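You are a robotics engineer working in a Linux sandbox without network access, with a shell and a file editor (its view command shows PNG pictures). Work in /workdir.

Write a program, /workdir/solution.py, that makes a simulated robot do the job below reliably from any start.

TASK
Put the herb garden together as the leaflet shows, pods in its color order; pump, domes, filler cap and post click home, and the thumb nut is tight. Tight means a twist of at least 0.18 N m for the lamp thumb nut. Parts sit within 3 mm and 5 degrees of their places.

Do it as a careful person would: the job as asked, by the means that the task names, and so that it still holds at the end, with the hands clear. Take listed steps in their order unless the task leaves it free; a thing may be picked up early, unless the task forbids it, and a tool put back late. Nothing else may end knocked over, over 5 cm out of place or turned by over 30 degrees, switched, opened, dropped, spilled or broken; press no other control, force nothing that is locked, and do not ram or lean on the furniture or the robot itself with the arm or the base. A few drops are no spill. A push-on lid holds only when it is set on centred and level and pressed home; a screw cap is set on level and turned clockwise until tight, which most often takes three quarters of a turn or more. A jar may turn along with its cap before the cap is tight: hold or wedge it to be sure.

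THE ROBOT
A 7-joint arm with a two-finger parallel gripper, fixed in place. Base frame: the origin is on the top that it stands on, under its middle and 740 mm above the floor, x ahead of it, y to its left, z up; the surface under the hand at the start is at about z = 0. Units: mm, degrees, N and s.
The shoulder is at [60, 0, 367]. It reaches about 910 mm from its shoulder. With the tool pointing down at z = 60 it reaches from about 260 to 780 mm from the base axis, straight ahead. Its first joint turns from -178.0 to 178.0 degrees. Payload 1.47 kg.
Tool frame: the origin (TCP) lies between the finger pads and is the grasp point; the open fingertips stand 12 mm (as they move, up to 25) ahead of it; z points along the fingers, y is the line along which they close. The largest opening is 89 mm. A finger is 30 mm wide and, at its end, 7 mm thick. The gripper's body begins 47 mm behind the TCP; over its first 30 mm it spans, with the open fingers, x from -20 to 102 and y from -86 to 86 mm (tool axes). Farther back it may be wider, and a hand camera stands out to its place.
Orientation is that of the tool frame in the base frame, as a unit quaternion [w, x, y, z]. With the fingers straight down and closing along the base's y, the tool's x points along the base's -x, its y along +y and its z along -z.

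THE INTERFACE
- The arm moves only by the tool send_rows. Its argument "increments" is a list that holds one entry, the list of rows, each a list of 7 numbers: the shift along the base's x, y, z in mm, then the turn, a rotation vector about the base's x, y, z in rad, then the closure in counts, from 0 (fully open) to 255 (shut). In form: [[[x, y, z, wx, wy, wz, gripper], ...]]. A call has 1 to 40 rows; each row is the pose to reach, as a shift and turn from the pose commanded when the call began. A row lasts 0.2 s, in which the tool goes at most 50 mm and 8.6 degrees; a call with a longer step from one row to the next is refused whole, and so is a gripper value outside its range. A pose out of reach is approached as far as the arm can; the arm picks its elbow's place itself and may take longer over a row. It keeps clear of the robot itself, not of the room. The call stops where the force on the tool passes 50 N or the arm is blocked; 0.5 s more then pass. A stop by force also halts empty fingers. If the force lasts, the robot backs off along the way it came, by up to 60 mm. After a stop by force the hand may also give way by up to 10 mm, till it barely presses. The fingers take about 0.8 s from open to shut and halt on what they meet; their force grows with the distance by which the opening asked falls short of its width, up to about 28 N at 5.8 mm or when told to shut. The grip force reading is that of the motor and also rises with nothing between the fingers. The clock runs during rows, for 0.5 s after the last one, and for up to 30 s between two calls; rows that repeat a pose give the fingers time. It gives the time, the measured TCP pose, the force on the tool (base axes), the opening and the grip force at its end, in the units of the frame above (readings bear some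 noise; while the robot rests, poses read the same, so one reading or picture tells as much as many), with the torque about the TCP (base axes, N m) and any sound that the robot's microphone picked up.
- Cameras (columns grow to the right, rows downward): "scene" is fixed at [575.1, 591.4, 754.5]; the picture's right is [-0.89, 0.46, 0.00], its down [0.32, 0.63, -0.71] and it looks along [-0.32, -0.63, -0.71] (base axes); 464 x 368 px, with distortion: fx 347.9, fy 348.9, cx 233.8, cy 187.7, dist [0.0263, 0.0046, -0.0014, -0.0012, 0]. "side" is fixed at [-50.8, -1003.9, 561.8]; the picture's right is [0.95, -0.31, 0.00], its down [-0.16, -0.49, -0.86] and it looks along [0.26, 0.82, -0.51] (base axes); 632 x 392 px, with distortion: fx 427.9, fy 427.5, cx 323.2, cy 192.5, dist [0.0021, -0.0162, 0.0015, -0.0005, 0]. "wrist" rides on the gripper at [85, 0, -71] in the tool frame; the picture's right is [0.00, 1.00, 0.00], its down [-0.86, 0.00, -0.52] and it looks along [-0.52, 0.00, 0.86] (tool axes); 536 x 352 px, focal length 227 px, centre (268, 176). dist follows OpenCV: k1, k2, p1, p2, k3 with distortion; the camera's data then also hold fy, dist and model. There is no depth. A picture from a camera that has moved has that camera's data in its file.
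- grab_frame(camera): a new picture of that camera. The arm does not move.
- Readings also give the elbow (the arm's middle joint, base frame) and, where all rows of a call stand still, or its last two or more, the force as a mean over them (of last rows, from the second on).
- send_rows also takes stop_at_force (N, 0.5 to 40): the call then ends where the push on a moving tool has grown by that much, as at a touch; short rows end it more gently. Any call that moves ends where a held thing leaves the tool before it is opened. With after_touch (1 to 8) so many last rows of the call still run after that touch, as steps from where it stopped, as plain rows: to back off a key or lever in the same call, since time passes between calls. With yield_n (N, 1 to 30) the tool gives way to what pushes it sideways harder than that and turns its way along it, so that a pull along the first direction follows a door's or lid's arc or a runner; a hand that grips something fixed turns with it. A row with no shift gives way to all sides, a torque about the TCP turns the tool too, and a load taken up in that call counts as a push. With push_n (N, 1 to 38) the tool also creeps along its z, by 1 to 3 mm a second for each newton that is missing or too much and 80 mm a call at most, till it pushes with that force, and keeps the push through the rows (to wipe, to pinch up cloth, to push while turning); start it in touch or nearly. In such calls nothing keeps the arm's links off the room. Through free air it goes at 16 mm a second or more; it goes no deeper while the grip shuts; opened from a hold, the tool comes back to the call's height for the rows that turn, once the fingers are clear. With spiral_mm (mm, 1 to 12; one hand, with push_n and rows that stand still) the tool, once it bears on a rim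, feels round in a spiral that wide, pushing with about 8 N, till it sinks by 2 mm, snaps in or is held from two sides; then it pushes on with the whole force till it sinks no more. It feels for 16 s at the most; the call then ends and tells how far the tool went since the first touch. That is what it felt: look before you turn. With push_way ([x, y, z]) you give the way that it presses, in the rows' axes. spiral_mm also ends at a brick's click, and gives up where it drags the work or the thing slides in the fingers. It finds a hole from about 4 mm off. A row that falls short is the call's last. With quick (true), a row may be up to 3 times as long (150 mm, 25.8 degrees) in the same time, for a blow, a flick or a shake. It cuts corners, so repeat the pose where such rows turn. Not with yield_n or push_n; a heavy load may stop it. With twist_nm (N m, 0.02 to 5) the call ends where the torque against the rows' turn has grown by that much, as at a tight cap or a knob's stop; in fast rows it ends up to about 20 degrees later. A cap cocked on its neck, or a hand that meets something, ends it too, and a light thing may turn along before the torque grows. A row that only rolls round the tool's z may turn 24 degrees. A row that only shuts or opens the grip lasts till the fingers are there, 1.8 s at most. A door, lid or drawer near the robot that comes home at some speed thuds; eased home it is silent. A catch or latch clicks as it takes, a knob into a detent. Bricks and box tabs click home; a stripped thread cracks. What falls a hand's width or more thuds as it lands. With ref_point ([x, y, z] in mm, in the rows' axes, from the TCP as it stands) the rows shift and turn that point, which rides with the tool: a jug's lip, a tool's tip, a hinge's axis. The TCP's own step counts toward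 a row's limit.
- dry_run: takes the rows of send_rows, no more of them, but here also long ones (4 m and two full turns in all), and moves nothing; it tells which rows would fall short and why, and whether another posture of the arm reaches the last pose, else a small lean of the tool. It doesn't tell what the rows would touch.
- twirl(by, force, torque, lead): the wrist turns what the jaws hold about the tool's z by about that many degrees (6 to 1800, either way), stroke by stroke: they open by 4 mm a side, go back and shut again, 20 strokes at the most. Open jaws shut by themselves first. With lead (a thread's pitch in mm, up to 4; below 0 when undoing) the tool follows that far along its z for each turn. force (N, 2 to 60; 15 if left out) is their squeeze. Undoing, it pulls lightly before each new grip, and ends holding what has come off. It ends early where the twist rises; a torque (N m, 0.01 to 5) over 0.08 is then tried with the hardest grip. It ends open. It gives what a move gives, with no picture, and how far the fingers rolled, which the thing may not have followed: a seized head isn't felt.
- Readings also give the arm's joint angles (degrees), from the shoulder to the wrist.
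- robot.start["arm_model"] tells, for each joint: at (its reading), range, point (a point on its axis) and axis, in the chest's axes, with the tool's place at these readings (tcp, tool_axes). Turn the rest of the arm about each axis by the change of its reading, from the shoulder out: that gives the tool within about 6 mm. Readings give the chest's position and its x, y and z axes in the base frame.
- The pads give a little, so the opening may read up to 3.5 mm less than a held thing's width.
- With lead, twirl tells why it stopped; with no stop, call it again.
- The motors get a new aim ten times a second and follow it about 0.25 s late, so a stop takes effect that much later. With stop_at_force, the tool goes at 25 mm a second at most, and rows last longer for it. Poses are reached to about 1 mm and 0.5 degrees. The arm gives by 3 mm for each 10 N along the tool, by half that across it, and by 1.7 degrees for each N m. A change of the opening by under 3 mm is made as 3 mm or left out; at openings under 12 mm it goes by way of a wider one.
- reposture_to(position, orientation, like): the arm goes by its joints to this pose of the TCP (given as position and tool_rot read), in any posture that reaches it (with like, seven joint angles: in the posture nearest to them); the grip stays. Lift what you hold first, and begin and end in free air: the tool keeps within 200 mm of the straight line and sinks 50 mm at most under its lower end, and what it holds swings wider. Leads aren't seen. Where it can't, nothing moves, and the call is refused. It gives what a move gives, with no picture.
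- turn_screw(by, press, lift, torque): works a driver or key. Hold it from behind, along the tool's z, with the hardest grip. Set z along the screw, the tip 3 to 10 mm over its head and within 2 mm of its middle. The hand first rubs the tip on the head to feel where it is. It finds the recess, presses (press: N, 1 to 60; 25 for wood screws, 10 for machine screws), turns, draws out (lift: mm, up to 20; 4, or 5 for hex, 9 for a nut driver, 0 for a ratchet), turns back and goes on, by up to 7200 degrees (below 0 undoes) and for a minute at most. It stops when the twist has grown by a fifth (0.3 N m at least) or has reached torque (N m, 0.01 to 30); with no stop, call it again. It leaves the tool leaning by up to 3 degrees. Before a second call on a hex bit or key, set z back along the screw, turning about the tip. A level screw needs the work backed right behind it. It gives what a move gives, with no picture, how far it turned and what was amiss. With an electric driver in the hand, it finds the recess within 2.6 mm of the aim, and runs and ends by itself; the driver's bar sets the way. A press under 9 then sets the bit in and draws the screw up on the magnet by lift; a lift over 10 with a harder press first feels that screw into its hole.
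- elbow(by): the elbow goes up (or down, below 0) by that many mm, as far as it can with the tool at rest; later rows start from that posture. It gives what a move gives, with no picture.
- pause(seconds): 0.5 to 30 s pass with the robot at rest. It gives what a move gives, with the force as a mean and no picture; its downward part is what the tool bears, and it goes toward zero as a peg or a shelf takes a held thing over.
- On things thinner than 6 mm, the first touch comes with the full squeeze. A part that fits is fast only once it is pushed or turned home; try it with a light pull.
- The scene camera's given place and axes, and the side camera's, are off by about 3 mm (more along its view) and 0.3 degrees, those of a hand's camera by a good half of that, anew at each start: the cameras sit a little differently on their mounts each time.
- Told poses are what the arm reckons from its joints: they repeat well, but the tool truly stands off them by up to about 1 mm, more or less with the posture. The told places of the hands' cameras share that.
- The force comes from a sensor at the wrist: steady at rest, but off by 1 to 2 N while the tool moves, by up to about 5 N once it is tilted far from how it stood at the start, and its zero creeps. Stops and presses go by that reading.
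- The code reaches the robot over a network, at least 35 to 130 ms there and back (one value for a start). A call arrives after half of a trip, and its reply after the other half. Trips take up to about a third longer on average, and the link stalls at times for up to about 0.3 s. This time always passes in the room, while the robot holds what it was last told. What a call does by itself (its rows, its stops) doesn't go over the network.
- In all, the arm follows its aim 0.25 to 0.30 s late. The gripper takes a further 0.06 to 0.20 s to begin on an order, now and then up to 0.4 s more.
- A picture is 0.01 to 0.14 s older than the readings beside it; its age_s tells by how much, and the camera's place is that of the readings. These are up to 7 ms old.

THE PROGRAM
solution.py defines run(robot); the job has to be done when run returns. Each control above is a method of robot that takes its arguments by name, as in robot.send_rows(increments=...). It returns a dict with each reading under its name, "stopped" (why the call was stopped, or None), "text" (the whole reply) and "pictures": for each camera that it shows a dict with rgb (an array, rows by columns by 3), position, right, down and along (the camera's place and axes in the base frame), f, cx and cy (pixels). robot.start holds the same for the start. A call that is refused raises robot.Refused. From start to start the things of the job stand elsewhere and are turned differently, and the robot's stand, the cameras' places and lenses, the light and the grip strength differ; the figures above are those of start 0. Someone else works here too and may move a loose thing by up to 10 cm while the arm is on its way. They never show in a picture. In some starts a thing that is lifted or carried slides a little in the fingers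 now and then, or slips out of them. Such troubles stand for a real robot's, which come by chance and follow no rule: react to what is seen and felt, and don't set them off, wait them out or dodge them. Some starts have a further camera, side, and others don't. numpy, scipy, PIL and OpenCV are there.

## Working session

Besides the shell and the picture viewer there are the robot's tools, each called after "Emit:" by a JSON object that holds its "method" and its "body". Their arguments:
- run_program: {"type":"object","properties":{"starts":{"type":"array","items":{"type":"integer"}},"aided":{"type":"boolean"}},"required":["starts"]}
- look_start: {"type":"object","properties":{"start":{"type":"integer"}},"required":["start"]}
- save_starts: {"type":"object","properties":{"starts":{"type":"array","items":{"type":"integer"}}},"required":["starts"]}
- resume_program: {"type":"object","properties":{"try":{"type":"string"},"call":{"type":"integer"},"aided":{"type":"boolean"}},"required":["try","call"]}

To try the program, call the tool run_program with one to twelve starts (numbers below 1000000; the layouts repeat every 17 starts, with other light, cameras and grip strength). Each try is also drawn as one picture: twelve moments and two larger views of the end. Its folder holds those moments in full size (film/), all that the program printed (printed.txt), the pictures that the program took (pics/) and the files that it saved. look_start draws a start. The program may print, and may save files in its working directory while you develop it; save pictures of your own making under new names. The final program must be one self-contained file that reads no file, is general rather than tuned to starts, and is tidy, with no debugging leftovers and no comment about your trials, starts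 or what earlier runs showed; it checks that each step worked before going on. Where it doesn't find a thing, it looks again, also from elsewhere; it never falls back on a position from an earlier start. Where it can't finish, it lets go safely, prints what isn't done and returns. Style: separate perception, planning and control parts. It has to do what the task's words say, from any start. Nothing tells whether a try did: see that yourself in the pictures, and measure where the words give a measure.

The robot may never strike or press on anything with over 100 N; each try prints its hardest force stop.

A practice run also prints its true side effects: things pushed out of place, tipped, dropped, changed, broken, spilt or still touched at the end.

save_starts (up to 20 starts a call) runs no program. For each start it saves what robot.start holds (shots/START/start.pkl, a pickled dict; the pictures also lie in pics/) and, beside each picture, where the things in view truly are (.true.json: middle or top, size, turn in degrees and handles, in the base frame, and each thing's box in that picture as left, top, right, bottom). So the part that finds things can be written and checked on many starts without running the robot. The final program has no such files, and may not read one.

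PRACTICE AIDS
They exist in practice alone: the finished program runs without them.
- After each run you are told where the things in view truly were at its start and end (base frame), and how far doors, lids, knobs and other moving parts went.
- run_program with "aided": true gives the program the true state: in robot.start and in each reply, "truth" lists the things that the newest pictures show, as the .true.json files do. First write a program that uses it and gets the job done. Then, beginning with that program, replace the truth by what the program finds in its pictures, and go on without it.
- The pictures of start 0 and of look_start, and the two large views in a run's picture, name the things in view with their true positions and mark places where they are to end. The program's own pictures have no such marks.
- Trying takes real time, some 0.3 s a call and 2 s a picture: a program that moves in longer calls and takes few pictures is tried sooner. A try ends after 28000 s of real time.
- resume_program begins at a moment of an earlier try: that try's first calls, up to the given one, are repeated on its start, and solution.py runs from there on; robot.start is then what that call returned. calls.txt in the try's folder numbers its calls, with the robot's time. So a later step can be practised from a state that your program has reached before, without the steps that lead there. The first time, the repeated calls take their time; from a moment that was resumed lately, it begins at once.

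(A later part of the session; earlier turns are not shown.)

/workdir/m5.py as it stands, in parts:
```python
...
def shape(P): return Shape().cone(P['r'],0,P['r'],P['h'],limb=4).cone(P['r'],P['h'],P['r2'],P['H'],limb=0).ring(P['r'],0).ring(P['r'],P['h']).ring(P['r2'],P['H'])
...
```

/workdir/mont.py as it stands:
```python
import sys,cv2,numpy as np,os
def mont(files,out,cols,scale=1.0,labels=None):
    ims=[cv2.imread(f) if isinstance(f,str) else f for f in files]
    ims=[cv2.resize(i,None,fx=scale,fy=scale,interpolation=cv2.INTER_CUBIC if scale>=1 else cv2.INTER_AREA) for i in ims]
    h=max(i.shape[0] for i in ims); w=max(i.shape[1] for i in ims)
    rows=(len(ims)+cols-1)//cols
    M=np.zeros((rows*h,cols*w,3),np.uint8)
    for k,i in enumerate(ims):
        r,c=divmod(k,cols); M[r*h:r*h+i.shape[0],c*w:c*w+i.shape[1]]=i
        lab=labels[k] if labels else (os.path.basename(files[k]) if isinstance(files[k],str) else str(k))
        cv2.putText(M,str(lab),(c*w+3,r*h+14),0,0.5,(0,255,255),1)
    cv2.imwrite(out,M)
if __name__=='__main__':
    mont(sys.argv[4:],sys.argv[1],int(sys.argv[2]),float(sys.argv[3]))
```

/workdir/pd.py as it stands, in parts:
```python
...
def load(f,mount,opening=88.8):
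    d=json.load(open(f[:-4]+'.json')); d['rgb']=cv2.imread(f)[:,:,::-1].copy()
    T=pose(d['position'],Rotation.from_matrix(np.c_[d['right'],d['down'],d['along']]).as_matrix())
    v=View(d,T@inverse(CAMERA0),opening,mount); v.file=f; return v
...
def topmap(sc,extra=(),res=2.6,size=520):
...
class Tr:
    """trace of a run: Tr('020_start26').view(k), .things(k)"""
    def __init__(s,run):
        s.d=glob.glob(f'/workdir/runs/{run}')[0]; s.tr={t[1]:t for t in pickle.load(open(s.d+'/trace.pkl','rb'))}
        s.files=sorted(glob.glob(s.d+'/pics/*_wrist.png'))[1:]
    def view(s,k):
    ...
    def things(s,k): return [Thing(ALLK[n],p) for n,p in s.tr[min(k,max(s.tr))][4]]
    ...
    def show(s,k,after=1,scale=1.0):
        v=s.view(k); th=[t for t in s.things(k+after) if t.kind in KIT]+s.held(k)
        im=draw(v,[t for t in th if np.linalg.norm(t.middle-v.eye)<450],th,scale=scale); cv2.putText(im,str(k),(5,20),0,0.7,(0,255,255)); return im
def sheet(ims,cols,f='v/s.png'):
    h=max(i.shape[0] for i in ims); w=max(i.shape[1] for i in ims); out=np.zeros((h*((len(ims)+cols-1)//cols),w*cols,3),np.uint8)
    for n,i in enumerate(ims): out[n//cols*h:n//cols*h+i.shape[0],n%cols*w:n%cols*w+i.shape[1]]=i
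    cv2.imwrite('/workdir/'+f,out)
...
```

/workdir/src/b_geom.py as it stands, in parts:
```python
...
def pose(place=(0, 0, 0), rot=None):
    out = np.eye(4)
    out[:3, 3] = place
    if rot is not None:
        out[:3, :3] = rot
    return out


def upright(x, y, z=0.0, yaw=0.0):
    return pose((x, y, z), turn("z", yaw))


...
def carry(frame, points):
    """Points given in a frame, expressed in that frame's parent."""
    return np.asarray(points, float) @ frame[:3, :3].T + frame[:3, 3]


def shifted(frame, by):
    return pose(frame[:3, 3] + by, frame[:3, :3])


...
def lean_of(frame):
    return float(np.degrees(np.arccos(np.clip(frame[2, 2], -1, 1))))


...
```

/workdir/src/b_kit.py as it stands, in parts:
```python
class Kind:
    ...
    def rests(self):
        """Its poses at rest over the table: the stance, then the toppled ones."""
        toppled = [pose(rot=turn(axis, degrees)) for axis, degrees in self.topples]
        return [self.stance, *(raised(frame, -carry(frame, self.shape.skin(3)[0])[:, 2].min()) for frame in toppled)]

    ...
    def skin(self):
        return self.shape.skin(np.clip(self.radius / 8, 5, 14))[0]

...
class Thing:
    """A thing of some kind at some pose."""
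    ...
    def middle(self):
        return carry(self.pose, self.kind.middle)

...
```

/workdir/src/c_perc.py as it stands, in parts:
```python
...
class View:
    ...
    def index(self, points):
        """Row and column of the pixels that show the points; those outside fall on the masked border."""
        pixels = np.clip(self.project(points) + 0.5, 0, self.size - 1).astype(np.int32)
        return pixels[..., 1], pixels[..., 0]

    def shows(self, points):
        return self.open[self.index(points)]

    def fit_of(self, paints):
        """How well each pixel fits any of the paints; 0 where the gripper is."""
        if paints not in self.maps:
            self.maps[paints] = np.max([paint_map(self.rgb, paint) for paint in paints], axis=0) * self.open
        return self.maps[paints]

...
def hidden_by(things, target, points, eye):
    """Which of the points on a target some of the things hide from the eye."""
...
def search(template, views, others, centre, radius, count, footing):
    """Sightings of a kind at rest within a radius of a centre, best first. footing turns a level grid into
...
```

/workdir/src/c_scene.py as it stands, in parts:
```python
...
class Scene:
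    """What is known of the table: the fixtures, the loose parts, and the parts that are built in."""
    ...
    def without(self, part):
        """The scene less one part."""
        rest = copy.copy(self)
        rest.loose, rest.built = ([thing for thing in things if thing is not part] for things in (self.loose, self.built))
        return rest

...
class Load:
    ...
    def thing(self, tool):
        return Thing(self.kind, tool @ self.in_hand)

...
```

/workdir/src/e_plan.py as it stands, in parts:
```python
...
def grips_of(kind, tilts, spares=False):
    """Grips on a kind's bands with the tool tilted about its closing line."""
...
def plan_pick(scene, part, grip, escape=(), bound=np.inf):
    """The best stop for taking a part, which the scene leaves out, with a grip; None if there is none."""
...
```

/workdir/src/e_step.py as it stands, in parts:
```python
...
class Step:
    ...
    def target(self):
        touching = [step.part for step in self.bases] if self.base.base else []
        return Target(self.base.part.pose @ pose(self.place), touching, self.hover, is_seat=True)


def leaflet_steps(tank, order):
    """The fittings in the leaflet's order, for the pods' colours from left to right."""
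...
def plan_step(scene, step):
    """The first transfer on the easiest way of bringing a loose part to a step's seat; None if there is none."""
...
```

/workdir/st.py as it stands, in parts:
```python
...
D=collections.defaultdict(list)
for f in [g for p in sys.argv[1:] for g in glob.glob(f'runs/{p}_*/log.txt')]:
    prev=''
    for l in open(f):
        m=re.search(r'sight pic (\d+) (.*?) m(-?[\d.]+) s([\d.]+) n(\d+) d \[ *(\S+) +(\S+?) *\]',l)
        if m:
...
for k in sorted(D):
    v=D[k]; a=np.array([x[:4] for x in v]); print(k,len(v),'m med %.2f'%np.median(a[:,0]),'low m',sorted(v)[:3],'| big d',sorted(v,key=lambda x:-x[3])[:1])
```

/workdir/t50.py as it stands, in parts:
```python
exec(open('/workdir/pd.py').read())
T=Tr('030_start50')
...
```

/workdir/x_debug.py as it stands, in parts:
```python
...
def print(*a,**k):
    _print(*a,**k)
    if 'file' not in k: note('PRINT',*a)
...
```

```bash
cd /workdir && sed -n 260,443p src/c_perc.py
```

```text
    hidden = hidden_by(others, thing, edges.points, view.eye)
    points = edges.points + edges.slopes * (offsets * ~hidden / (edges.slopes ** 2).sum(axis=1))[:, None]
    keep = hidden | (weights > 0.25)
    shape.edge(carry(inverse(view.tool), points[keep]), edges.tangents[keep] @ view.tool[:3, :3])
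    return Kind(thing.kind.name, shape)


def level_frame(thing):
    return pose(thing.middle)


def level_doubt(thing, shift, degrees):
    """Doubt about a thing that rests on something level; a standing round one has no turn to find."""
    spins = thing.kind.period == 0 and abs(thing.pose[2, 2]) > 0.9
    return shift, shift, 0, 0, 0, 0 if spins else degrees


def calibrate(mount, things, views, others):
    """Finds the camera's mounting error from the open fingers and from things that many views show."""
    prior = np.r_[0.2 / np.array([2, 2, 2.5, 0.25, 0.25, 0.25]), np.full(3 * len(things), 0.02)]
    for width, finger_width in ((2.5, 0), (1.5, 0), (1.0, 0), (0.7, 0), (0.7, 2), (0.6, 1.2), (0.6, 0.8), (0.6, 0.6)):
        sights = [(Edges(view, thing, others), width, number) for number, thing in enumerate(things) for view in views]
        if finger_width:
            sights += [(Edges(view, Thing(OPEN_FINGERS, view.tool), [], True), finger_width, None) for view in views[::2]]
        normal, pull = np.diag(prior ** 2), -prior ** 2 * np.r_[mount.error, np.zeros(3 * len(things))]
        for edges, reach, number in sights:
            gains = np.zeros((len(edges.points), len(prior)))
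            gains[:, :6] = -edges.gains(edges.view.camera)
            if number is not None:
                gains[:, 6 + 3 * number:9 + 3 * number] = edges.gains(level_frame(things[number]))[:, (0, 1, 5)]
            offsets, weights = nearest_marks([edges], reach)
            normal, pull = normal + gains.T @ (gains * weights[:, None]), pull + gains.T @ (weights * offsets)
        step = np.linalg.solve(normal, pull)
        mount.error = mount.error + step[:6]
        for thing, (x, y, yaw) in zip(things, step[6:].reshape(-1, 3)):
            frame = level_frame(thing)
            thing.pose = frame @ upright(x, y, 0, yaw) @ inverse(frame) @ thing.pose


# ---- Finding things by their paint ------------------------------------------

def painted_part(kind):
    """The kind with its painted solids only."""
    shape = Shape()
    shape.boxes = [box for box in kind.shape.boxes if box[-1]]
    shape.cones = [cone for cone in kind.shape.cones if cone[-1]]
    return Kind(kind.name, shape)


class Template:
    """A kind at rest, with its middle over the origin: spots that show its paints, and spots round it that don't."""

    def __init__(self, kind, rest):
        painted, rng = painted_part(kind), np.random.default_rng(0)
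        middle = carry(rest, painted.middle)
        self.kind, self.rest = kind, shifted(rest, (-middle[0], -middle[1], 0))
        self.middle, self.radius = np.array([0, 0, middle[2]]), painted.radius
        self.period = kind.period if abs(rest[2, 2]) > 0.99 else 360
        thing = Thing(painted, self.rest)
        points, paints = painted.shape.skin(np.clip(self.radius / 16, 2.5, 9))
        keep = np.ones(len(points), bool)
        for x, y, radius, _ in kind.shape.bores:
            keep &= np.hypot(points[:, 0] - x, points[:, 1] - y) > radius + 2
        points, paints = carry(self.rest, points[keep]), paints[keep]
        nudges = 1.2 * np.array([(1, 0, 0), (-1, 0, 0), (0, 1, 0), (0, -1, 0)])
        on_top = ~thing.hides(points, 1e5 * UP) & np.all([self._over(thing, points + n) for n in nudges], axis=0)

        def some(spots, count):
            return spots[rng.permutation(len(spots))[:count]]

        tops = [paint for paint in sorted(set(paints[on_top])) if (paints[on_top] == paint).sum() > 1]
        self.paints = tuple(sorted(set(paints)))
        self.groups = [((paint,), some(points[on_top & (paints == paint)], 30), 0.55 / len(tops)) for paint in tops]
        self.groups.append((self.paints, some(self.middle + 0.9 * (points - self.middle), 40), 0.45))
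        margin = max(9, self.radius / 8)
        around = points[rng.integers(len(points), size=3000)] + rng.uniform(-margin, margin, (3000, 3)) * (1, 1, 0)
        around = around[(thing.distance(around) > 0.4 * margin) & ~self._over(thing, around)]
        slants = [turn("z", heading) @ (250, 0, 500) for heading in range(0, 360, 45)]
        backed = np.sum([thing.hides(around - slant, around + slant) for slant in slants], axis=0)
        around = around[backed <= np.median(backed)]
        self.groups.append((tuple(tops), some(around, 50), -0.6))
        if kind.shape.bores:
            mouths = carry(self.rest, [(x, y, z) for x, y, _, z in kind.shape.bores])
            rims = [(x, y, z) + (radius + 3) * turn("z", heading)[:, 0]
                    for x, y, radius, z in kind.shape.bores for heading in range(0, 360, 60)]
            self.groups += [(tuple(tops), mouths, -0.25), (tuple(tops), carry(self.rest, rims), 0.25)]
        self.width = float(np.ptp(points[:, :2], axis=0).min())

    @staticmethod
    def _over(thing, points):
        """Which points lie over or under the thing."""
        return thing.hides(points * (1, 1, 0) - 5 * UP, 1e5 * UP, 0.0)

    def pose_at(self, place, yaw):
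        return pose(place, turn("z", yaw)) @ self.rest

    def sights(self, places, views, others):
        """For each view: the places at which it may show the thing, and how much it counts there."""
        result, middles = [], places + self.middle
        for view in views:
            eye = view.eye
            if self.radius > 60:
                near = unit(middles - eye) @ view.camera[:3, 2] > 0.5
            else:
                near = view.shows(middles)
                for thing in others:
                    near[near] = ~thing.hides(middles[near], eye)
            if near.any():
                result.append((view, near, (300 / np.linalg.norm(middles[near] - eye, axis=1)) ** 3))
        return result

    def match(self, places, yaw, sights, groups=None):
        """How well the views' colours fit the thing at each of the places; about 0.8 for a true one."""
        score = np.zeros(len(places))
        for paints, spots, share in groups or self.groups:
            fitting, shown = np.full(len(places), 0.005 if share < 0 else 0.0), np.full(len(places), 0.01)
            for view, near, weight in sights:
                index = view.index(places[near, None] + spots @ turn("z", yaw).T)
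                fitting[near] += weight * view.fit_of(paints)[index].mean(axis=1)
                shown[near] += weight * view.open[index].mean(axis=1)
            score += share * fitting / shown
        return score

    def proposals(self, views, others, places, step, count):
        """The best matches among a grid of places, as (match, pose)."""
        core = self.middle + 0.2 * self.width * np.array([(1, 0, 0), (-1, 0, 0), (0, 1, 0), (0, -1, 0), (0, 0, 0)])
        places = places[self.match(places, 0, self.sights(places, views, []), [(self.paints, core, 1.0)]) > 0.25]
        sights = self.sights(places, views, others)
        turn_step = float(np.clip(np.degrees(1.6 * step / self.radius), 6, 20))
        yaws = np.arange(0, self.period or 1, turn_step)
        matches = np.array([self.match(places, yaw, sights) for yaw in yaws])
        found = []
        while matches.size and len(found) < count and matches.max() > 0.2:
            row, column = np.unravel_index(matches.argmax(), matches.shape)
            found.append(self._sharpen(places[column], yaws[row], step, turn_step, views, others))
            close = np.linalg.norm(places - places[column], axis=1) < 0.6 * self.width
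            matches[np.ix_(np.abs(wrap(yaws - yaws[row], self.period or 360)) < 40, close)] = 0
        return found

    def _sharpen(self, place, yaw, step, turn_step, views, others):
        shifts = np.linspace(-step, step, 5)
        places = place + np.array([(x, y, 0) for x in shifts for y in shifts])
        sights = self.sights(places, views, others)
        yaws = yaw + np.linspace(-turn_step, turn_step, 5) if self.period else [0.0]
        matches = np.array([self.match(places, one, sights) for one in yaws])
        row, column = np.unravel_index(matches.argmax(), matches.shape)
        return matches.max(), self.pose_at(places[column], yaws[row])


@functools.lru_cache(maxsize=None)
def template_of(kind, rest=0):
    return Template(kind, kind.rests[rest])


class Sighting:
    """A thing that the pictures may show, and how good the evidence is."""

    def __init__(self, thing, match, fit):
        self.thing, self.match, self.fit = thing, match, fit
        self.score = match + fit.support


def grid_of(centre, radius, step):
    """Level grid of places round a centre."""
    line = span(-radius, radius, step)
    grid = np.stack(np.meshgrid(line, line, [0.0]), axis=-1).reshape(-1, 3)
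    return centre + grid[np.hypot(grid[:, 0], grid[:, 1]) <= radius]


def views_of(thing, views):
    return [view for view in views if view.shows(carry(thing.pose, thing.kind.skin[::7])).any()]


def search(template, views, others, centre, radius, count, footing):
    """Sightings of a kind at rest within a radius of a centre, best first. footing turns a level grid into
    the places on which the thing may rest."""
    step = float(np.clip(template.width / 8, 3.5, 16))
    places = footing(grid_of(np.multiply(centre, (1, 1, 0)), radius, step))
    sightings = []
    for match, frame in template.proposals(views, others, places, step, count):
        thing = Thing(template.kind, frame)
        doubt = level_doubt(thing, max(1.5 * step, template.radius / 5), 8)
        sightings.append(Sighting(thing, match, align([thing], views_of(thing, views), others, level_frame(thing), doubt)))
    return sorted(sightings, key=lambda sighting: -sighting.score)
```

```bash
cd /workdir && cat src/b_geom.py | sed -n 60,240p
```

```text
def lean_of(frame):
    return float(np.degrees(np.arccos(np.clip(frame[2, 2], -1, 1))))


def wrap(angle, period=360.0):
    return (angle + period / 2) % period - period / 2


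def unit(vectors):
    return vectors / np.maximum(np.linalg.norm(vectors, axis=-1, keepdims=True), 1e-9)


def apart(a, b):
    """Level distance between two poses."""
    return float(np.linalg.norm(a[:2, 3] - b[:2, 3]))


def close(a, b, tolerance):
    """Whether two poses lie within a tolerance (mm, and half as many degrees) of each other."""
    error = inverse(a) @ b
    return max(np.linalg.norm(error[:3, 3]), 2 * np.degrees(np.linalg.norm(rotvec(error[:3, :3])))) < tolerance


def span(low, high, step):
    """Evenly spaced values from low to high, at most a step apart."""
    return np.linspace(low, high, int(np.ceil((high - low) / step - 1e-9)) + 1)


class Shape:
    """A thing's model: solids that hide and block, and edges that show in pictures."""

    def __init__(self):
        self.boxes = []     # (middle, half sizes, paint)
        self.cones = []     # (x, y, r0, z0, r1, z1, paint), upright frustums
        self.limbs = []     # the cones whose outline counts as an edge
        self.fillets = []   # (radius, z, rounding), the rounded rims of tops about the z axis
        self.bores = []     # (x, y, radius, z), mouths of holes
        self.points = np.zeros((0, 3))
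        self.tangents = np.zeros((0, 3))
        self.backs = np.zeros((0, 3))   # an edge shows only while the face with this normal is turned away
        self.paint = None

    def painted(self, paint):
        """Sets the paint of the solids that follow."""
        self.paint = paint
        return self

    def box(self, length, width, z0, z1, x=0.0, y=0.0):
        self.boxes.append((np.array([x, y, (z0 + z1) / 2]), np.array([length, width, z1 - z0]) / 2, self.paint))
        return self

    def cone(self, r0, z0, r1, z1, x=0.0, y=0.0, limb=0):
        self.cones.append((x, y, r0, z0, r1, z1, self.paint))
        if limb:
            self.limbs.append((x, y, r0, z0, r1, z1, limb))
        return self

    def fillet(self, radius, z, rounding):
        self.fillets.append((radius, z, rounding))
        return self

    def bore(self, radius, z, x=0.0, y=0.0):
        self.bores.append((x, y, radius, z))
        return self

    def edge(self, points, tangents, back=(0, 0, 0)):
        self.points = np.vstack([self.points, points])
        self.tangents = np.vstack([self.tangents, np.broadcast_to(tangents, points.shape)])
        self.backs = np.vstack([self.backs, np.broadcast_to(back, points.shape)])
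        return self

    def line(self, a, b, count=8, back=(0, 0, 0)):
        a, b = np.array(a, float), np.array(b, float)
        along = 0.08 + 0.84 * (np.arange(count)[:, None] + 0.5) / count
        return self.edge(a + along * (b - a), unit(b - a), back)

    def frame(self, length, width, z, x=0.0, y=0.0, counts=(5, 5), contour=0):
        """The four edges of a level rectangle. With a contour of 1 (a top's rim) or -1 (a hollow's rim) they
        count only where they stand against what is behind them."""
        a, b = length / 2, width / 2
        for s in (-1, 1):
            self.line((x - a, y + s * b, z), (x + a, y + s * b, z), counts[0], (0, s * contour, 0))
            self.line((x + s * a, y - b, z), (x + s * a, y + b, z), counts[1], (s * contour, 0, 0))
        return self

    def corners(self, length, width, z0, z1, x=0.0, y=0.0, count=4):
        """The four upright edges of a box."""
        for a, b in itertools.product((-length / 2, length / 2), (-width / 2, width / 2)):
            self.line((x + a, y + b, z0), (x + a, y + b, z1), count)
        return self

    def ring(self, radius, z, x=0.0, y=0.0, count=32):
        angle = 2 * np.pi * (np.arange(count) + 0.5) / count
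        c, s, zero = np.cos(angle), np.sin(angle), np.zeros(count)
        return self.edge(np.c_[x + radius * c, y + radius * s, zero + z], np.c_[-s, c, zero])

    def outline(self, eye):
        """Edge points and tangents for an eye at the given place in the thing's frame."""
        showing = ((eye - self.points) * self.backs).sum(axis=1) <= 0
        points, tangents = [self.points[showing]], [self.tangents[showing]]
        for x, y, r0, z0, r1, z1, count in self.limbs:
            away = max(np.hypot(eye[0] - x, eye[1] - y), 1e-6)
            cosine = (r0 + (r1 - r0) / (z1 - z0) * (eye[2] - z0)) / away
            along = (np.arange(count)[:, None] + 0.5) / count
            for side in (-1, 1) if abs(cosine) < 1 else ():
                angle = np.arctan2(eye[1] - y, eye[0] - x) + side * np.arccos(cosine)
                c, s = np.cos(angle), np.sin(angle)
                a, b = np.array([x + r0 * c, y + r0 * s, z0]), np.array([x + r1 * c, y + r1 * s, z1])
                points.append(a + along * (b - a))
                tangents.append(np.tile(unit(b - a), (count, 1)))
        for radius, z, rounding in self.fillets:
            angle = np.radians(np.arange(0, 360, 7.5))
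            outward = np.c_[np.cos(angle), np.sin(angle), 0 * angle]
            across, above = outward @ eye - (radius - rounding), eye[2] - (z - rounding)
            for side in (-1, 1):
                slope = wrap(np.arctan2(above, across) + side * np.arccos(rounding / np.hypot(across, above)), 2 * np.pi)
                normals = np.cos(slope)[:, None] * outward + np.sin(slope)[:, None] * UP
                rim = (radius - rounding) * outward + (z - rounding) * UP + rounding * normals
                real = (slope > 0) & (slope < np.pi / 2)
                points.append(rim[real])
                tangents.append(unit(np.cross(normals, eye - rim))[real])
        return np.vstack(points), np.vstack(tangents)

    def skin(self, step):
        """Points on the solids' surfaces, about a step apart, and the paint of each."""
        patches = []
        for middle, half, paint in self.boxes:
            grid = np.stack(np.meshgrid(*(span(-h, h, step) for h in half)), axis=-1).reshape(-1, 3)
            patches.append((middle + grid[(np.abs(grid) > half - 1e-6).any(axis=1)], paint))
        for x, y, r0, z0, r1, z1, paint in self.cones:
            levels = span(z0, z1, step)
            circles = list(zip(np.interp(levels, (z0, z1), (r0, r1)), levels))
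            circles += [(r, z) for rim, z in ((r0, z0), (r1, z1)) for r in span(0, rim, step)[:-1]]
            for radius, z in circles:
                angle = span(0, 2 * np.pi, min(step / max(radius, 1e-6), 0.8))[:-1] if radius else np.zeros(1)
                patches.append((np.c_[x + radius * np.cos(angle), y + radius * np.sin(angle), z + 0 * angle], paint))
        points = np.vstack([patch for patch, _ in patches])
        paints = np.array([paint for patch, paint in patches for _ in patch], object)
        outside = self.distance(points) > -0.3
        return points[outside], paints[outside]

    def hides(self, points, eye, grow=-0.3):
        """Which of the points (in the thing's frame) this shape hides from the eye."""
        way = eye - points
        way = np.where(np.abs(way) < 1e-9, 1e-9, way)
        hidden = np.zeros(len(points), bool)
        for middle, half, _ in self.boxes:
            a, b = (middle - half - grow - points) / way, (middle + half + grow - points) / way
            first, last = np.minimum(a, b).max(axis=1), np.maximum(a, b).min(axis=1)
            hidden |= np.maximum(first, 0) < np.minimum(last, 1)
        for x, y, r0, z0, r1, z1, _ in self.cones:
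            a, b = (z0 - grow - points[:, 2]) / way[:, 2], (z1 + grow - points[:, 2]) / way[:, 2]
            first, last = np.maximum(np.minimum(a, b), 0), np.minimum(np.maximum(a, b), 1)
            slope = (r1 - r0) / (z1 - z0)
            radius, widen = r0 + grow + slope * (points[:, 2] - z0), slope * way[:, 2]
            off = points[:, :2] - (x, y)
            square = (way[:, :2] ** 2).sum(axis=1) - widen ** 2
            linear = (off * way[:, :2]).sum(axis=1) - radius * widen
            rest = (off ** 2).sum(axis=1) - radius ** 2
            deepest = np.clip(-linear / np.where(np.abs(square) < 1e-9, 1e-9, square), first, last)
            for t in (first, last, deepest):
                hidden |= (first < last) & (square * t * t + 2 * linear * t + rest < 0)
        return hidden

    def distance(self, points):
        """Distance of points (in the thing's frame) from the solids, below 0 inside."""
        beyond = [np.abs(points - middle) - half for middle, half, _ in self.boxes]
        for x, y, r0, z0, r1, z1, _ in self.cones:
            radius = np.interp(points[:, 2], (z0, z1), (r0, r1))
            beyond.append(np.c_[np.hypot(points[:, 0] - x, points[:, 1] - y) - radius,
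                                np.abs(points[:, 2] - (z0 + z1) / 2) - (z1 - z0) / 2])
        return np.min([np.linalg.norm(np.maximum(out, 0), axis=1) + np.minimum(out.max(axis=1), 0)
                       for out in beyond], axis=0)

    def bounds(self):
        """Lowest and highest corner of the box round all solids."""
        corners = [middle + s * half for middle, half, _ in self.boxes for s in (-1, 1)]
        for x, y, r0, z0, r1, z1, _ in self.cones:
            r = max(r0, r1)
            corners += [(x - r, y - r, z0), (x + r, y + r, z1)]
        return np.min(corners, axis=0), np.max(corners, axis=0)
```

```bash
cd /workdir && cat > t51.py <<'E'
exec(open('/workdir/pd.py').read())
import re,collections
def paint_share(thing, views, others):
    points, paints = thing.kind.shape.skin(np.clip(thing.kind.radius / 12, 2.5, 9))
    points, fits = carry(thing.pose, points), [np.zeros(0)]
    for view in views:
        shown = view.shows(points) & ~hidden_by([thing, *others], thing, points, view.eye)
        fits += [view.fit_of((paint,))[view.index(points[shown & (paints == paint)])] for paint in set(paints) - {None}]
    f=np.concatenate(fits); return (f.mean() if len(f) else -1),len(f)
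D=collections.defaultdict(list)
for d in sorted(glob.glob('runs/026_*')+glob.glob('runs/030_*')):
    T=Tr(d[5:]); prev=''; seen=set()
    for l in open(d+'/log.txt'):
        m=re.search(r'sight pic (\d+) (.*?) m(-?[\d.]+) s([\d.]+) n(\d+)',l)
        if m and 'garden' in prev and int(m[1]) not in seen:
            k=int(m[1]); seen.add(k); th=[t for t in T.things(k) if t.kind not in (TABLE,WALL)]
            c=[t for t in th if t.kind.name==m[2]]
            if c:
                part=c[-1]; v=T.view(k); o=[t for t in th if t is not part]
                tank=[t for t in th if t.kind is TANK][0]
                if np.linalg.norm(part.middle[:2]-tank.middle[:2])<170:
                    s,n=paint_share(part,[v],o)
                    vb=T.view(k-3) if k>22 else None
                    sb=paint_share(part,[vb],o) if vb else (-1,0)
                    D[m[2].split()[-1]].append((round(float(s),2),n,float(m[4]),d[5:8]+d[14:16],k))
                    if sb[1]>20: D['NEG '+m[2].split()[-1]].append((-round(float(sb[0]),2),sb[1],0,d[5:8]+d[14:16],k-3))
        prev=l
for k in sorted(D): print(k,len(D[k]),'med %.2f'%np.median([x[0] for x in D[k]]),sorted(D[k])[:4])
E
python3 t51.py 2>&1 | tail -20
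```

```text
NEG basket 9 med -0.06 [(-0.29, 220, 0, '03045', 98), (-0.26, 98, 0, '03045', 67), (-0.26, 245, 0, '02640', 26), (-0.22, 179, 0, '02635', 30)]
NEG cap 2 med 0.00 [(-0.0, 120, 0, '03047', 244), (-0.0, 227, 0, '03045', 162)]
NEG deck 4 med -0.67 [(-0.83, 138, 0, '03051', 28), (-0.76, 584, 0, '03045', 29), (-0.57, 616, 0, '03049', 64), (-0.55, 206, 0, '03046', 22)]
NEG dome 6 med -0.01 [(-0.84, 544, 0, '03047', 91), (-0.81, 338, 0, '03047', 99), (-0.02, 477, 0, '03051', 102), (-0.01, 538, 0, '03045', 127)]
NEG gauge 3 med 0.00 [(-0.0, 44, 0, '02640', 73), (-0.0, 73, 0, '03049', 144), (-0.0, 73, 0, '03049', 146)]
NEG pod 5 med 0.00 [(-0.0, 59, 0, '03051', 58), (-0.0, 107, 0, '03045', 109), (-0.0, 141, 0, '03045', 117), (-0.0, 141, 0, '03051', 94)]
basket 30 med 0.82 [(-1.0, 0, 0.03, '03045', 68), (-1.0, 0, 0.58, '03045', 101), (-1.0, 0, 0.61, '03047', 46), (-1.0, 0, 0.67, '03049', 75)]
cap 5 med 0.00 [(-1.0, 0, 0.3, '03047', 247), (-1.0, 0, 0.88, '03045', 165), (0.0, 323, 0.21, '03047', 245), (0.64, 318, 0.8, '03046', 92)]
deck 10 med 0.89 [(0.35, 154, 0.77, '03049', 67), (0.7, 270, 0.69, '03047', 38), (0.77, 188, 0.7, '03045', 32), (0.88, 407, 0.74, '03046', 25)]
dome 28 med 0.80 [(-1.0, 0, 0.41, '03049', 116), (-1.0, 0, 0.45, '03047', 94), (-1.0, 0, 0.46, '03049', 118), (-1.0, 0, 0.61, '03051', 105)]
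gauge 9 med 0.48 [(-1.0, 0, 0.56, '03049', 149), (0.0, 25, 0.35, '03049', 147), (0.0, 73, 0.52, '03051', 131), (0.4, 73, 0.59, '02643', 77)]
lamp 6 med 0.76 [(0.64, 314, 0.79, '03044', 118), (0.73, 254, 0.87, '02635', 87), (0.75, 314, 0.81, '03046', 114), (0.76, 314, 0.8, '02640', 88)]
pod 26 med 0.85 [(-1.0, 0, 0.62, '03047', 78), (-1.0, 0, 0.75, '03049', 91), (-1.0, 0, 0.75, '03049', 105), (-1.0, 0, 0.75, '03051', 97)]
post 2 med 0.15 [(0.09, 53, 0.68, '02640', 84), (0.22, 53, 0.62, '02635', 83)]
pump 7 med 0.81 [(0.0, 403, 0.46, '03047', 25), (0.33, 455, 0.24, '02634', 20), (0.54, 383, 0.08, '02634', 22), (0.81, 453, 0.67, '03045', 22)]
```

```bash
cd /workdir && cat > t52.py <<'E'
exec(open('/workdir/pd.py').read())
ims=[]
for r,k in (('030_start47',78),('030_start49',91),('030_start45',101),('030_start51',131),('030_start49',149),('030_start47',91)):
    T=Tr(r); im=T.show(k,0,0.9); cv2.putText(im,r,(60,20),0,0.6,(0,255,255)); ims.append(im)
sheet(ims,3)
E
python3 t52.py; grep -n -B6 -A3 "sight pic 131" runs/030_start51/log.txt | cut -c1-150;
```

```text
379-[1324 1827]   grasp z111.1 F[1. 0. 0.] w14.8 
380-[1332 1838]   slide [ 3.  -2.5  0.1] [-1.6 -1.8 -0. ] s0.68 n71
381-[1332 1839]   garden pic 130 True s0.27 n83 tank [-0.4 -1.1] -0.0 base [-3.8 -1.5]
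382-[1337 1844]   feel True off [-0.3 -0.1  0.3] z199.8 F[ 0.  0. -0.] w14.8 
383-[1355 1872]   feel False off [0.1 0.2 3.7] z135.7 F[0. 0. 0.] w14.8 : the force on the
384-[1358 1877]   garden pic 131 True s0.48 n145 tank [-0.9  0. ] 0.2 base [-0.9  0. ]
385:[1358 1877]   sight pic 131 gauge m-0.30 s0.52 n77 d [ 0.1 -0.1] 0.0
386-[1358 1877] RESULT gauge True 249
387-[1358 1878] plan filler cap ('0.5 tilt 0 at', [249.0, -583.0], '', 'lean 0')
388-[1369 1886]   sight pic 132 filler cap m0.92 s0.69 n88 d [1.4 0.1] 0.0
```

View /workdir/v/s.png

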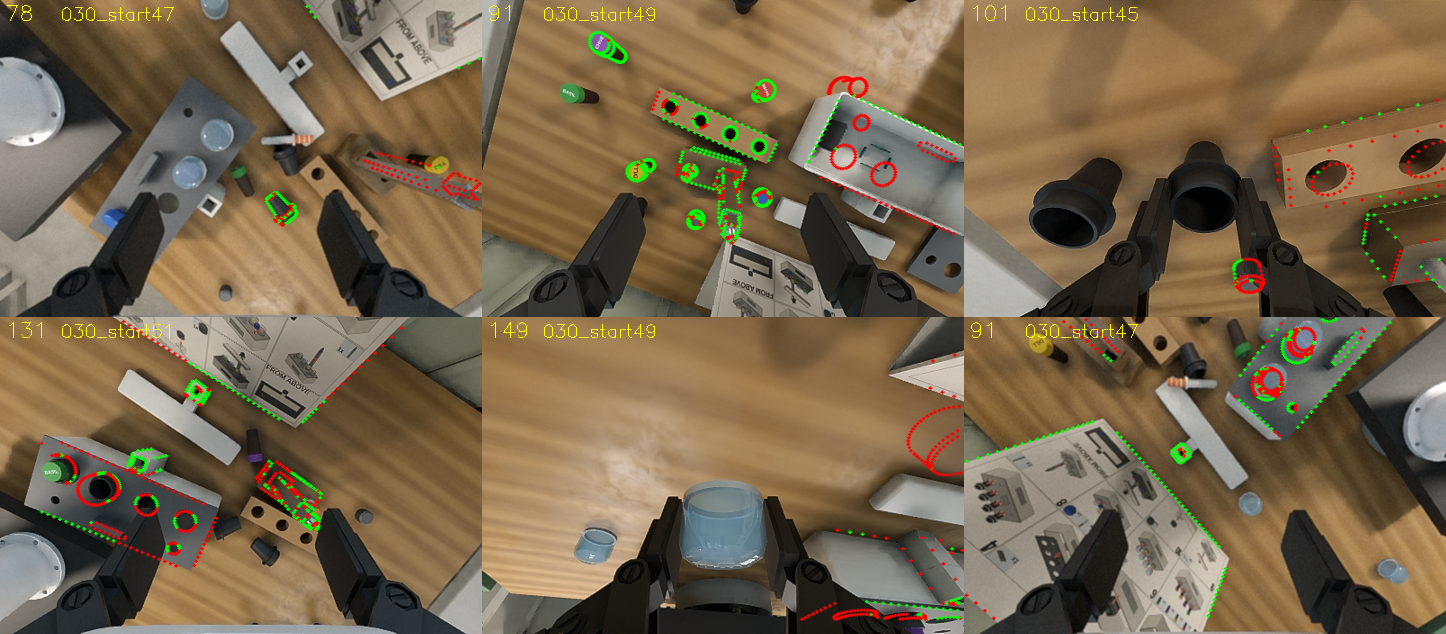

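```bash
cd /workdir && for s in 44 45 47 51; do ls runs/030_start$s/pics/*wrist.png | wc -l; grep -c grab_frame runs/030_start$s/calls.txt; done; ls runs/030_start47/pics/*wrist.png | awk 'NR%25==1' | tr '\n' ' '; cat $(ls runs/030_start47/pics/*wrist.json | sed -n 80p) | cut -c1-600
```

```text
132
131
287
286
375
374
270
269
runs/030_start47/pics/000_wrist.png runs/030_start47/pics/1002_wrist.png runs/030_start47/pics/1057_wrist.png runs/030_start47/pics/1110_wrist.png runs/030_start47/pics/1163_wrist.png runs/030_start47/pics/1218_wrist.png runs/030_start47/pics/238_wrist.png runs/030_start47/pics/330_wrist.png runs/030_start47/pics/442_wrist.png runs/030_start47/pics/606_wrist.png runs/030_start47/pics/663_wrist.png runs/030_start47/pics/717_wrist.png runs/030_start47/pics/771_wrist.png runs/030_start47/pics/827_wrist.png runs/030_start47/pics/893_wrist.png {"position": [373.8, -106.2, 419.3], "right": [0.9699, -0.2437, -0.0035], "down": [-0.2393, -0.9553, 0.1739], "along": [-0.0457, -0.1678, -0.9847], "f": 227.1, "cx": 268.0, "cy": 176.0, "age_s": 0.092}
```

```bash
cd /workdir && sed -i "s|s.files=sorted(glob.glob(s.d+'/pics/\*_wrist.png'))\[1:\]|s.files=sorted(glob.glob(s.d+'/pics/*_wrist.png'),key=lambda f:int(os.path.basename(f).split('_')[0]))[1:]|" pd.py && python3 t51.py 2>&1 | tail -20; python3 t52.py
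```

```text
NEG basket 4 med -0.24 [(-0.4, 239, 0, '03045', 65), (-0.26, 245, 0, '02640', 26), (-0.22, 179, 0, '02635', 30), (-0.06, 31, 0, '03046', 35)]
NEG cap 2 med 0.00 [(-0.0, 178, 0, '03045', 162), (-0.0, 307, 0, '03047', 244)]
NEG deck 5 med -0.33 [(-0.55, 206, 0, '03046', 22), (-0.39, 287, 0, '03045', 29), (-0.33, 354, 0, '03047', 35), (-0.32, 153, 0, '03049', 64)]
NEG dome 2 med -0.16 [(-0.32, 471, 0, '03049', 115), (-0.0, 143, 0, '03051', 102)]
NEG gauge 2 med 0.00 [(-0.0, 44, 0, '02640', 73), (-0.0, 73, 0, '03049', 146)]
NEG pod 2 med 0.00 [(-0.0, 140, 0, '03045', 117), (-0.0, 141, 0, '03047', 75)]
basket 30 med 0.86 [(0.38, 225, 0.17, '03045', 70), (0.45, 238, 0.03, '03045', 68), (0.72, 237, 0.67, '03051', 39), (0.75, 242, 0.81, '03044', 33)]
cap 5 med 0.83 [(0.41, 317, 0.88, '03045', 165), (0.64, 318, 0.8, '03046', 92), (0.83, 318, 0.56, '02643', 81), (0.84, 314, 0.21, '03047', 245)]
deck 10 med 0.91 [(0.87, 397, 0.7, '03045', 32), (0.88, 407, 0.74, '03046', 25), (0.89, 402, 0.72, '02635', 21), (0.9, 386, 0.76, '02643', 21)]
dome 28 med 0.84 [(0.66, 484, 0.71, '02640', 64), (0.69, 481, 0.63, '02643', 69), (0.72, 479, 0.66, '02643', 73), (0.78, 473, 0.62, '03047', 102)]
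gauge 9 med 0.48 [(0.34, 63, 0.56, '03049', 149), (0.4, 73, 0.59, '02643', 77), (0.42, 73, 0.52, '03051', 131), (0.44, 73, 0.35, '03049', 147)]
lamp 6 med 0.76 [(0.64, 314, 0.79, '03044', 118), (0.73, 254, 0.87, '02635', 87), (0.75, 314, 0.81, '03046', 114), (0.76, 314, 0.8, '02640', 88)]
pod 26 med 0.89 [(0.0, 141, 0.62, '03047', 78), (0.55, 139, 0.77, '02635', 52), (0.72, 139, 0.82, '02639', 52), (0.82, 141, 0.87, '03051', 61)]
post 2 med 0.15 [(0.09, 53, 0.68, '02640', 84), (0.22, 53, 0.62, '02635', 83)]
pump 7 med 0.89 [(0.33, 455, 0.24, '02634', 20), (0.54, 383, 0.08, '02634', 22), (0.89, 419, 0.46, '03047', 25), (0.89, 438, 0.63, '03050', 25)]
```

View /workdir/v/s.png

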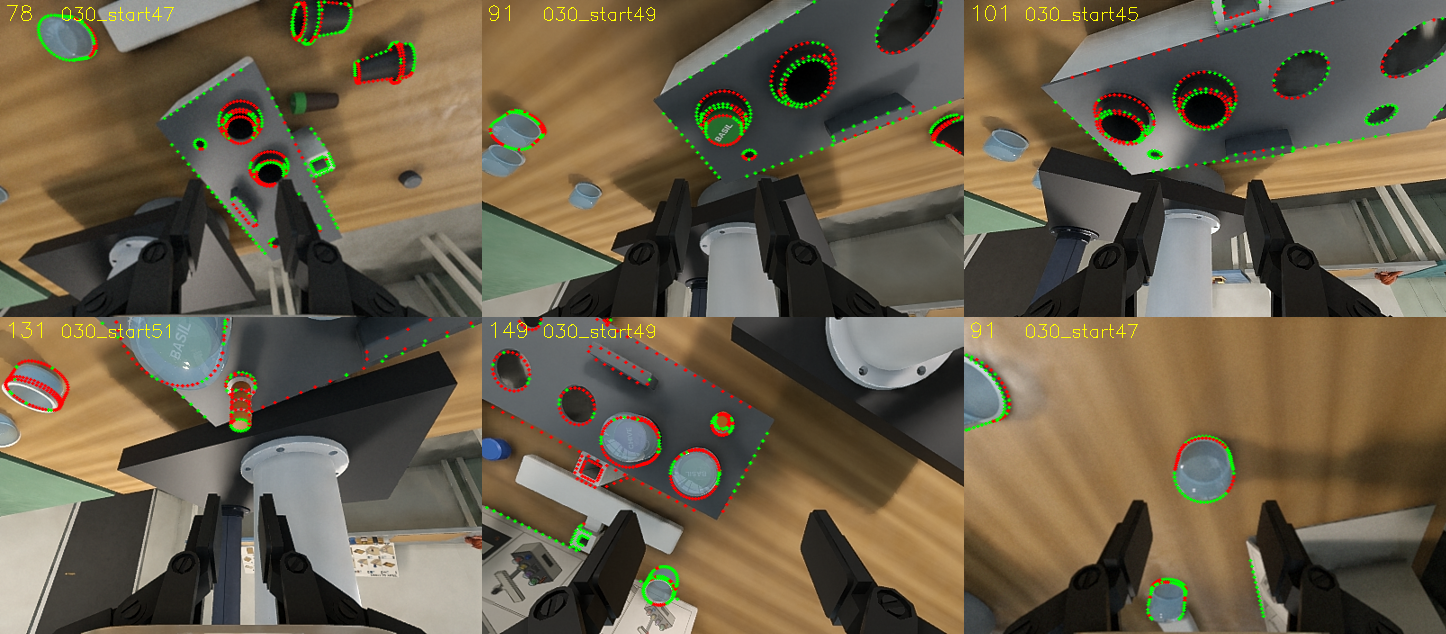

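```bash
cd /workdir && f(){ echo "== $1 $2"; sed -n "/FAULT $2/,/RESULT $2/p" runs/030_start$1/log.txt | grep -vE "garden pic|feel True|find_again holder True" | awk '/truth pic/{k=$7$8$9$10$11; if(k==last) next; last=k} /cand pic/{c++; if(c>1) next} !/cand pic/{c=0} {print}' | cut -c2-6,12-135 | head -${3:-32}; }; f 46 "green pod" 26; f 46 "purple pod" 14; f 47 "filler cap" 22; f 49 "filler cap" 22
```

```text
== 46 green pod
== 46 purple pod
 644  FAULT purple pod [ 321. -681.  173.] u0.0
 645  PRINT purple pod: the part has left the fingers
 645   look_for purple pod [ 318.8 -685.7  124.4]
 649      truth pic 59 chive seed pod [349.0, -652.0, 14.0] tilt 86 yaw 118.0
 649     cand pic 59 purple pod m0.77 s0.78 [ 347. -652.   14.] lean 85 True
 649   looked; lack []
 649  plan purple pod None
 649  PRINT purple pod: no part for it can be found and reached
 649   look_for purple pod [ 347.6 -652.7   13.5]
 680     cand pic 60 purple pod m0.68 s0.54 [ 326. -606.   32.] lean 180 True
 680   looked; lack []
 680  plan purple pod ('4.7 tilt 148 at', [324.0, -605.0], 'stage lean 85', 'lean 173')
 702    sight pic 61 purple pod m0.20 s0.10 n50 d [-2.2  3.4] -0.0
 702  PRINT purple pod: the part is not where it was
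== 47 filler cap
1756  FAULT filler cap [  18. -331.  178.] u0.8
1756  PRINT filler cap: the part has left the fingers
1756   look_for filler cap [  20.9 -332.4  152.4]
1768    swing off [ 15.   0. -15.   0.  -1.  -0.   1.]
1768    find_again holder False [0. 0. 0.]
1768     cand pic 232 filler cap m0.97 s0.44 [   1. -427.   12.] lean 0 True
1768   looked; lack ['gauge']
1768  plan filler cap ('1.0 tilt 12 at', [1.0, -427.0], '', 'lean 0')
1778    sight pic 233 filler cap m0.56 s0.26 n90 d [-0.4  2.6] 0.0
1778  PRINT filler cap: the part is not where it was
1778   look_for filler cap [   1.  -426.5   12. ]
1788    find_again holder False [0. 0. 0.]
1788     cand pic 235 filler cap m0.95 s0.42 [   1. -426.   12.] lean 0 True
1788   looked; lack ['gauge']
1788  plan filler cap ('1.0 tilt 12 at', [1.0, -426.0], '', 'lean 0')
1797    sight pic 236 filler cap m0.57 s0.24 n91 d [0.9 2.4] 0.0
1797  PRINT filler cap: the part is not where it was
1797   look_for filler cap [   1.1 -426.4   12. ]
1808    find_again holder False [0. 0. 0.]
1808     cand pic 238 filler cap m0.95 s0.42 [   1. -426.   12.] lean 0 True
1808   looked; lack ['gauge']
1808  plan filler cap ('1.0 tilt 12 at', [1.0, -426.0], '', 'lean 0')
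== 49 filler cap
1336  FAULT filler cap [ 287. -340.  207.] u0.6
1336  PRINT filler cap: the part has left the fingers
1336   look_for filler cap [ 286.7 -339.9  183.4]
1343    swing off [ 8.  0. -8.  0.  1. -0. -1.]
1349    swing off [ 13.  -0. -13.  -0.   1.   1.  -0.]
1349     cand pic 153 filler cap m1.00 s0.46 [ 302. -330.  105.] lean 180 True
1349   looked; lack []
1349  plan filler cap None
1349  PRINT filler cap: no part for it can be found and reached
1349   look_for filler cap [ 302.1 -330.5  109.2]
1391     cand pic 155 filler cap m1.00 s0.55 [ 302. -330.  105.] lean 180 True
1391   looked; lack []
1391  plan filler cap None
1391  PRINT filler cap: no part for it can be found and reached
1391   look_for filler cap [ 301.9 -330.6  109. ]
1433     cand pic 157 filler cap m1.00 s0.53 [ 302. -330.  105.] lean 180 True
1433   looked; lack []
1433  plan filler cap None
1433  PRINT filler cap: no part for it can be found and reached
1433   look_for filler cap [ 302.1 -330.5  109.4]
1475     cand pic 159 filler cap m1.00 s0.55 [ 302. -330.  105.] lean 180 True
1475   looked; lack []
```

```bash
cd /workdir && cat > t53.py <<'E'
exec(open('/workdir/pd.py').read())
ims=[]
for r,k in (('030_start46',59),('030_start46',61),('030_start47',233),('030_start49',155)):
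    T=Tr(r); im=T.show(k,1 if k in(59,155) else 0,1.3); cv2.putText(im,r,(60,20),0,0.6,(0,255,255)); ims.append(im)
sheet(ims,2)
E
python3 t53.py; f(){ echo "== $1 $2"; sed -n "/FAULT $2/,/RESULT $3/p" runs/030_start$1/log.txt | grep -vE "garden pic|feel True|find_again holder|swing off|looked; lack|look_for" | awk '/truth pic/{k=$7$8$9$10$11; if(k==last) next; last=k} /cand pic/{c++; if(c>1) next} !/cand pic/{c=0} {print}' | cut -c2-6,12-135 | head -${4:-32}; }; sed -n '/RESULT basket 2/,/RESULT green/p' runs/030_start46/log.txt | cut -c2-6,12-135 | head -12; f 49 pump pump 24
```

```text
 386  RESULT basket 2 True 83
 386  plan green pod None
 386  PRINT green pod: no part for it can be found and reached
 386   look_for green pod [ 120.2 -253.    32. ]
 427    garden pic 48 True s0.64 n349 tank [-0.8  0. ] -0.1 base [-0.8  0. ]
 427     cand pic 48 green pod m0.79 s0.91 [ 121. -253.   32.] lean 0 True
 427     cand pic 48 green pod m0.56 s0.17 [ 170. -175.   32.] lean 180 False
 427     cand pic 48 green pod m0.50 s0.18 [ 222. -127.  124.] lean 180 False
 427   looked; lack []
 427  plan green pod None
 427  PRINT green pod: no part for it can be found and reached
 427   look_for green pod [ 120.6 -253.    32. ]
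== 49 pump
  88  FAULT pump [ 269. -329.  156.] u0.6
  89  PRINT pump: the part has left the fingers
  94      truth pic 17 water pump [254.0, -309.0, 30.0] tilt 144 yaw 180.0
 100     cand pic 18 pump m0.70 s0.50 [ 275. -330.   30.] lean 145 True
 100  plan pump None
 100  PRINT pump: no part for it can be found and reached
 134     cand pic 20 pump m0.73 s0.12 [ 228. -325.   30.] lean 145 False
 157  plan pump None
 157  PRINT pump: no part for it can be found and reached
 198     cand pic 31 pump m0.73 s0.61 [ 222. -327.   30.] lean 145 True
 198  plan pump None
 198  PRINT pump: no part for it can be found and reached
 231     cand pic 33 pump m0.71 s0.27 [ 224. -323.   30.] lean 144 False
 240  plan pump None
 240  PRINT pump: no part for it can be found and reached
 268     cand pic 37 pump m0.72 s0.14 [ 220. -328.   30.] lean 144 False
 386  plan pump None
 386  PRINT pump: no part for it can be found and reached
 386  RESULT pump False 350
```

View /workdir/v/s.png

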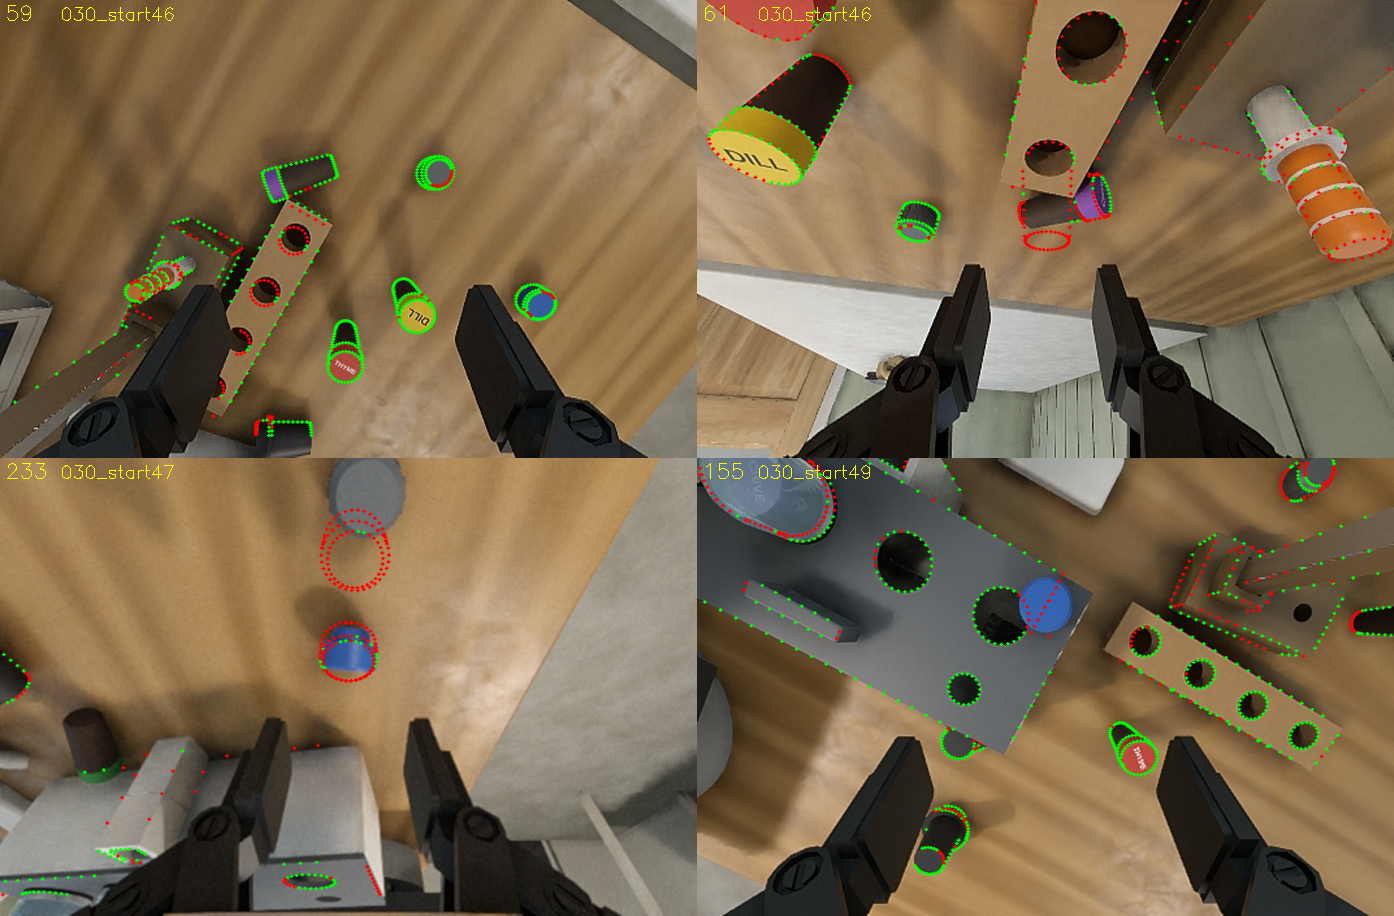

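```bash
cd /workdir && cat > dbg.py <<'E'
exec(open('/workdir/pd.py').read())
def state(run,k,name):
    """scene at picture k with the steps before `name` built in as far as the trace shows"""
    T=Tr(run); outline,_=pickle.load(open(T.d+'/scene.pkl','rb')); sc=Scene(outline)
    th=[t for t in T.things(k) if t.kind in KIT]; tank=[t for t in th if t.kind is TANK][0]; sc.add(tank)
    steps=leaflet_steps(tank,POD_COLOURS)
    for s in steps:
        if s.base.part is None: continue
        for t in th:
            if t.kind is s.kind and np.linalg.norm(t.pose[:3,3]-s.target.pose[:3,3])<5 and t not in sc.built: s.part=t; sc.built.append(t); break
    for t in th:
        if t not in sc.built: sc.add(t)
    return T,sc,[s for s in steps if s.name==name][0]
def why(sc,part,tilts=ALL_TILTS):
    rest=sc.without(part); out=[]
    for g in grips_of(part.kind,tilts,True):
        p=plan_pick(rest,part,g)
        if p: out.append((round(p.strain+g.drawback,1),round(180-lean_of(g.frame)),g.width,round(180-lean_of(p.tool))))
    print(' near',[(t.kind.name,round(gap(part,t,60))) for t in rest.things if gap(part,t,60)<60]); print(' picks',len(out),sorted(out)[:8])
E
cat > t54.py <<'E'
exec(open('/workdir/dbg.py').read())
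ims=[]
for run,k,name in (('030_start46',49,'green pod'),('030_start46',60,'purple pod'),('030_start49',156,'filler cap')):
    T,sc,step=state(run,k,name); part=[p for p in sc.loose if p.kind is step.kind]
    if not part:
        T,sc,step=state(run,k-1,name); part=[p for p in sc.loose if p.kind is step.kind]
    print(run,name,len(part))
    if not part:
        K=step.kind; part=[Thing(K,{'green pod':upright(120.6,-253),'purple pod':upright(347,-652,0,118)@shifted(K.rests[1],-carry(K.rests[1],K.middle)*(1,1,0)),'filler cap':upright(302,-330,92.5)@K.rests[2]}[name])]; sc.loose+=part
    t0=time.time(); tr=plan_step(sc,step); print(tr and tr.strain,time.time()-t0); why(sc,part[0]); ims.append(topmap(sc,part))
sheet(ims,3)
E
python3 t54.py
```

```text
Still running in the background as job /tmp/bash_jobs.1000/b6080f7931cb (pid 9119).
```

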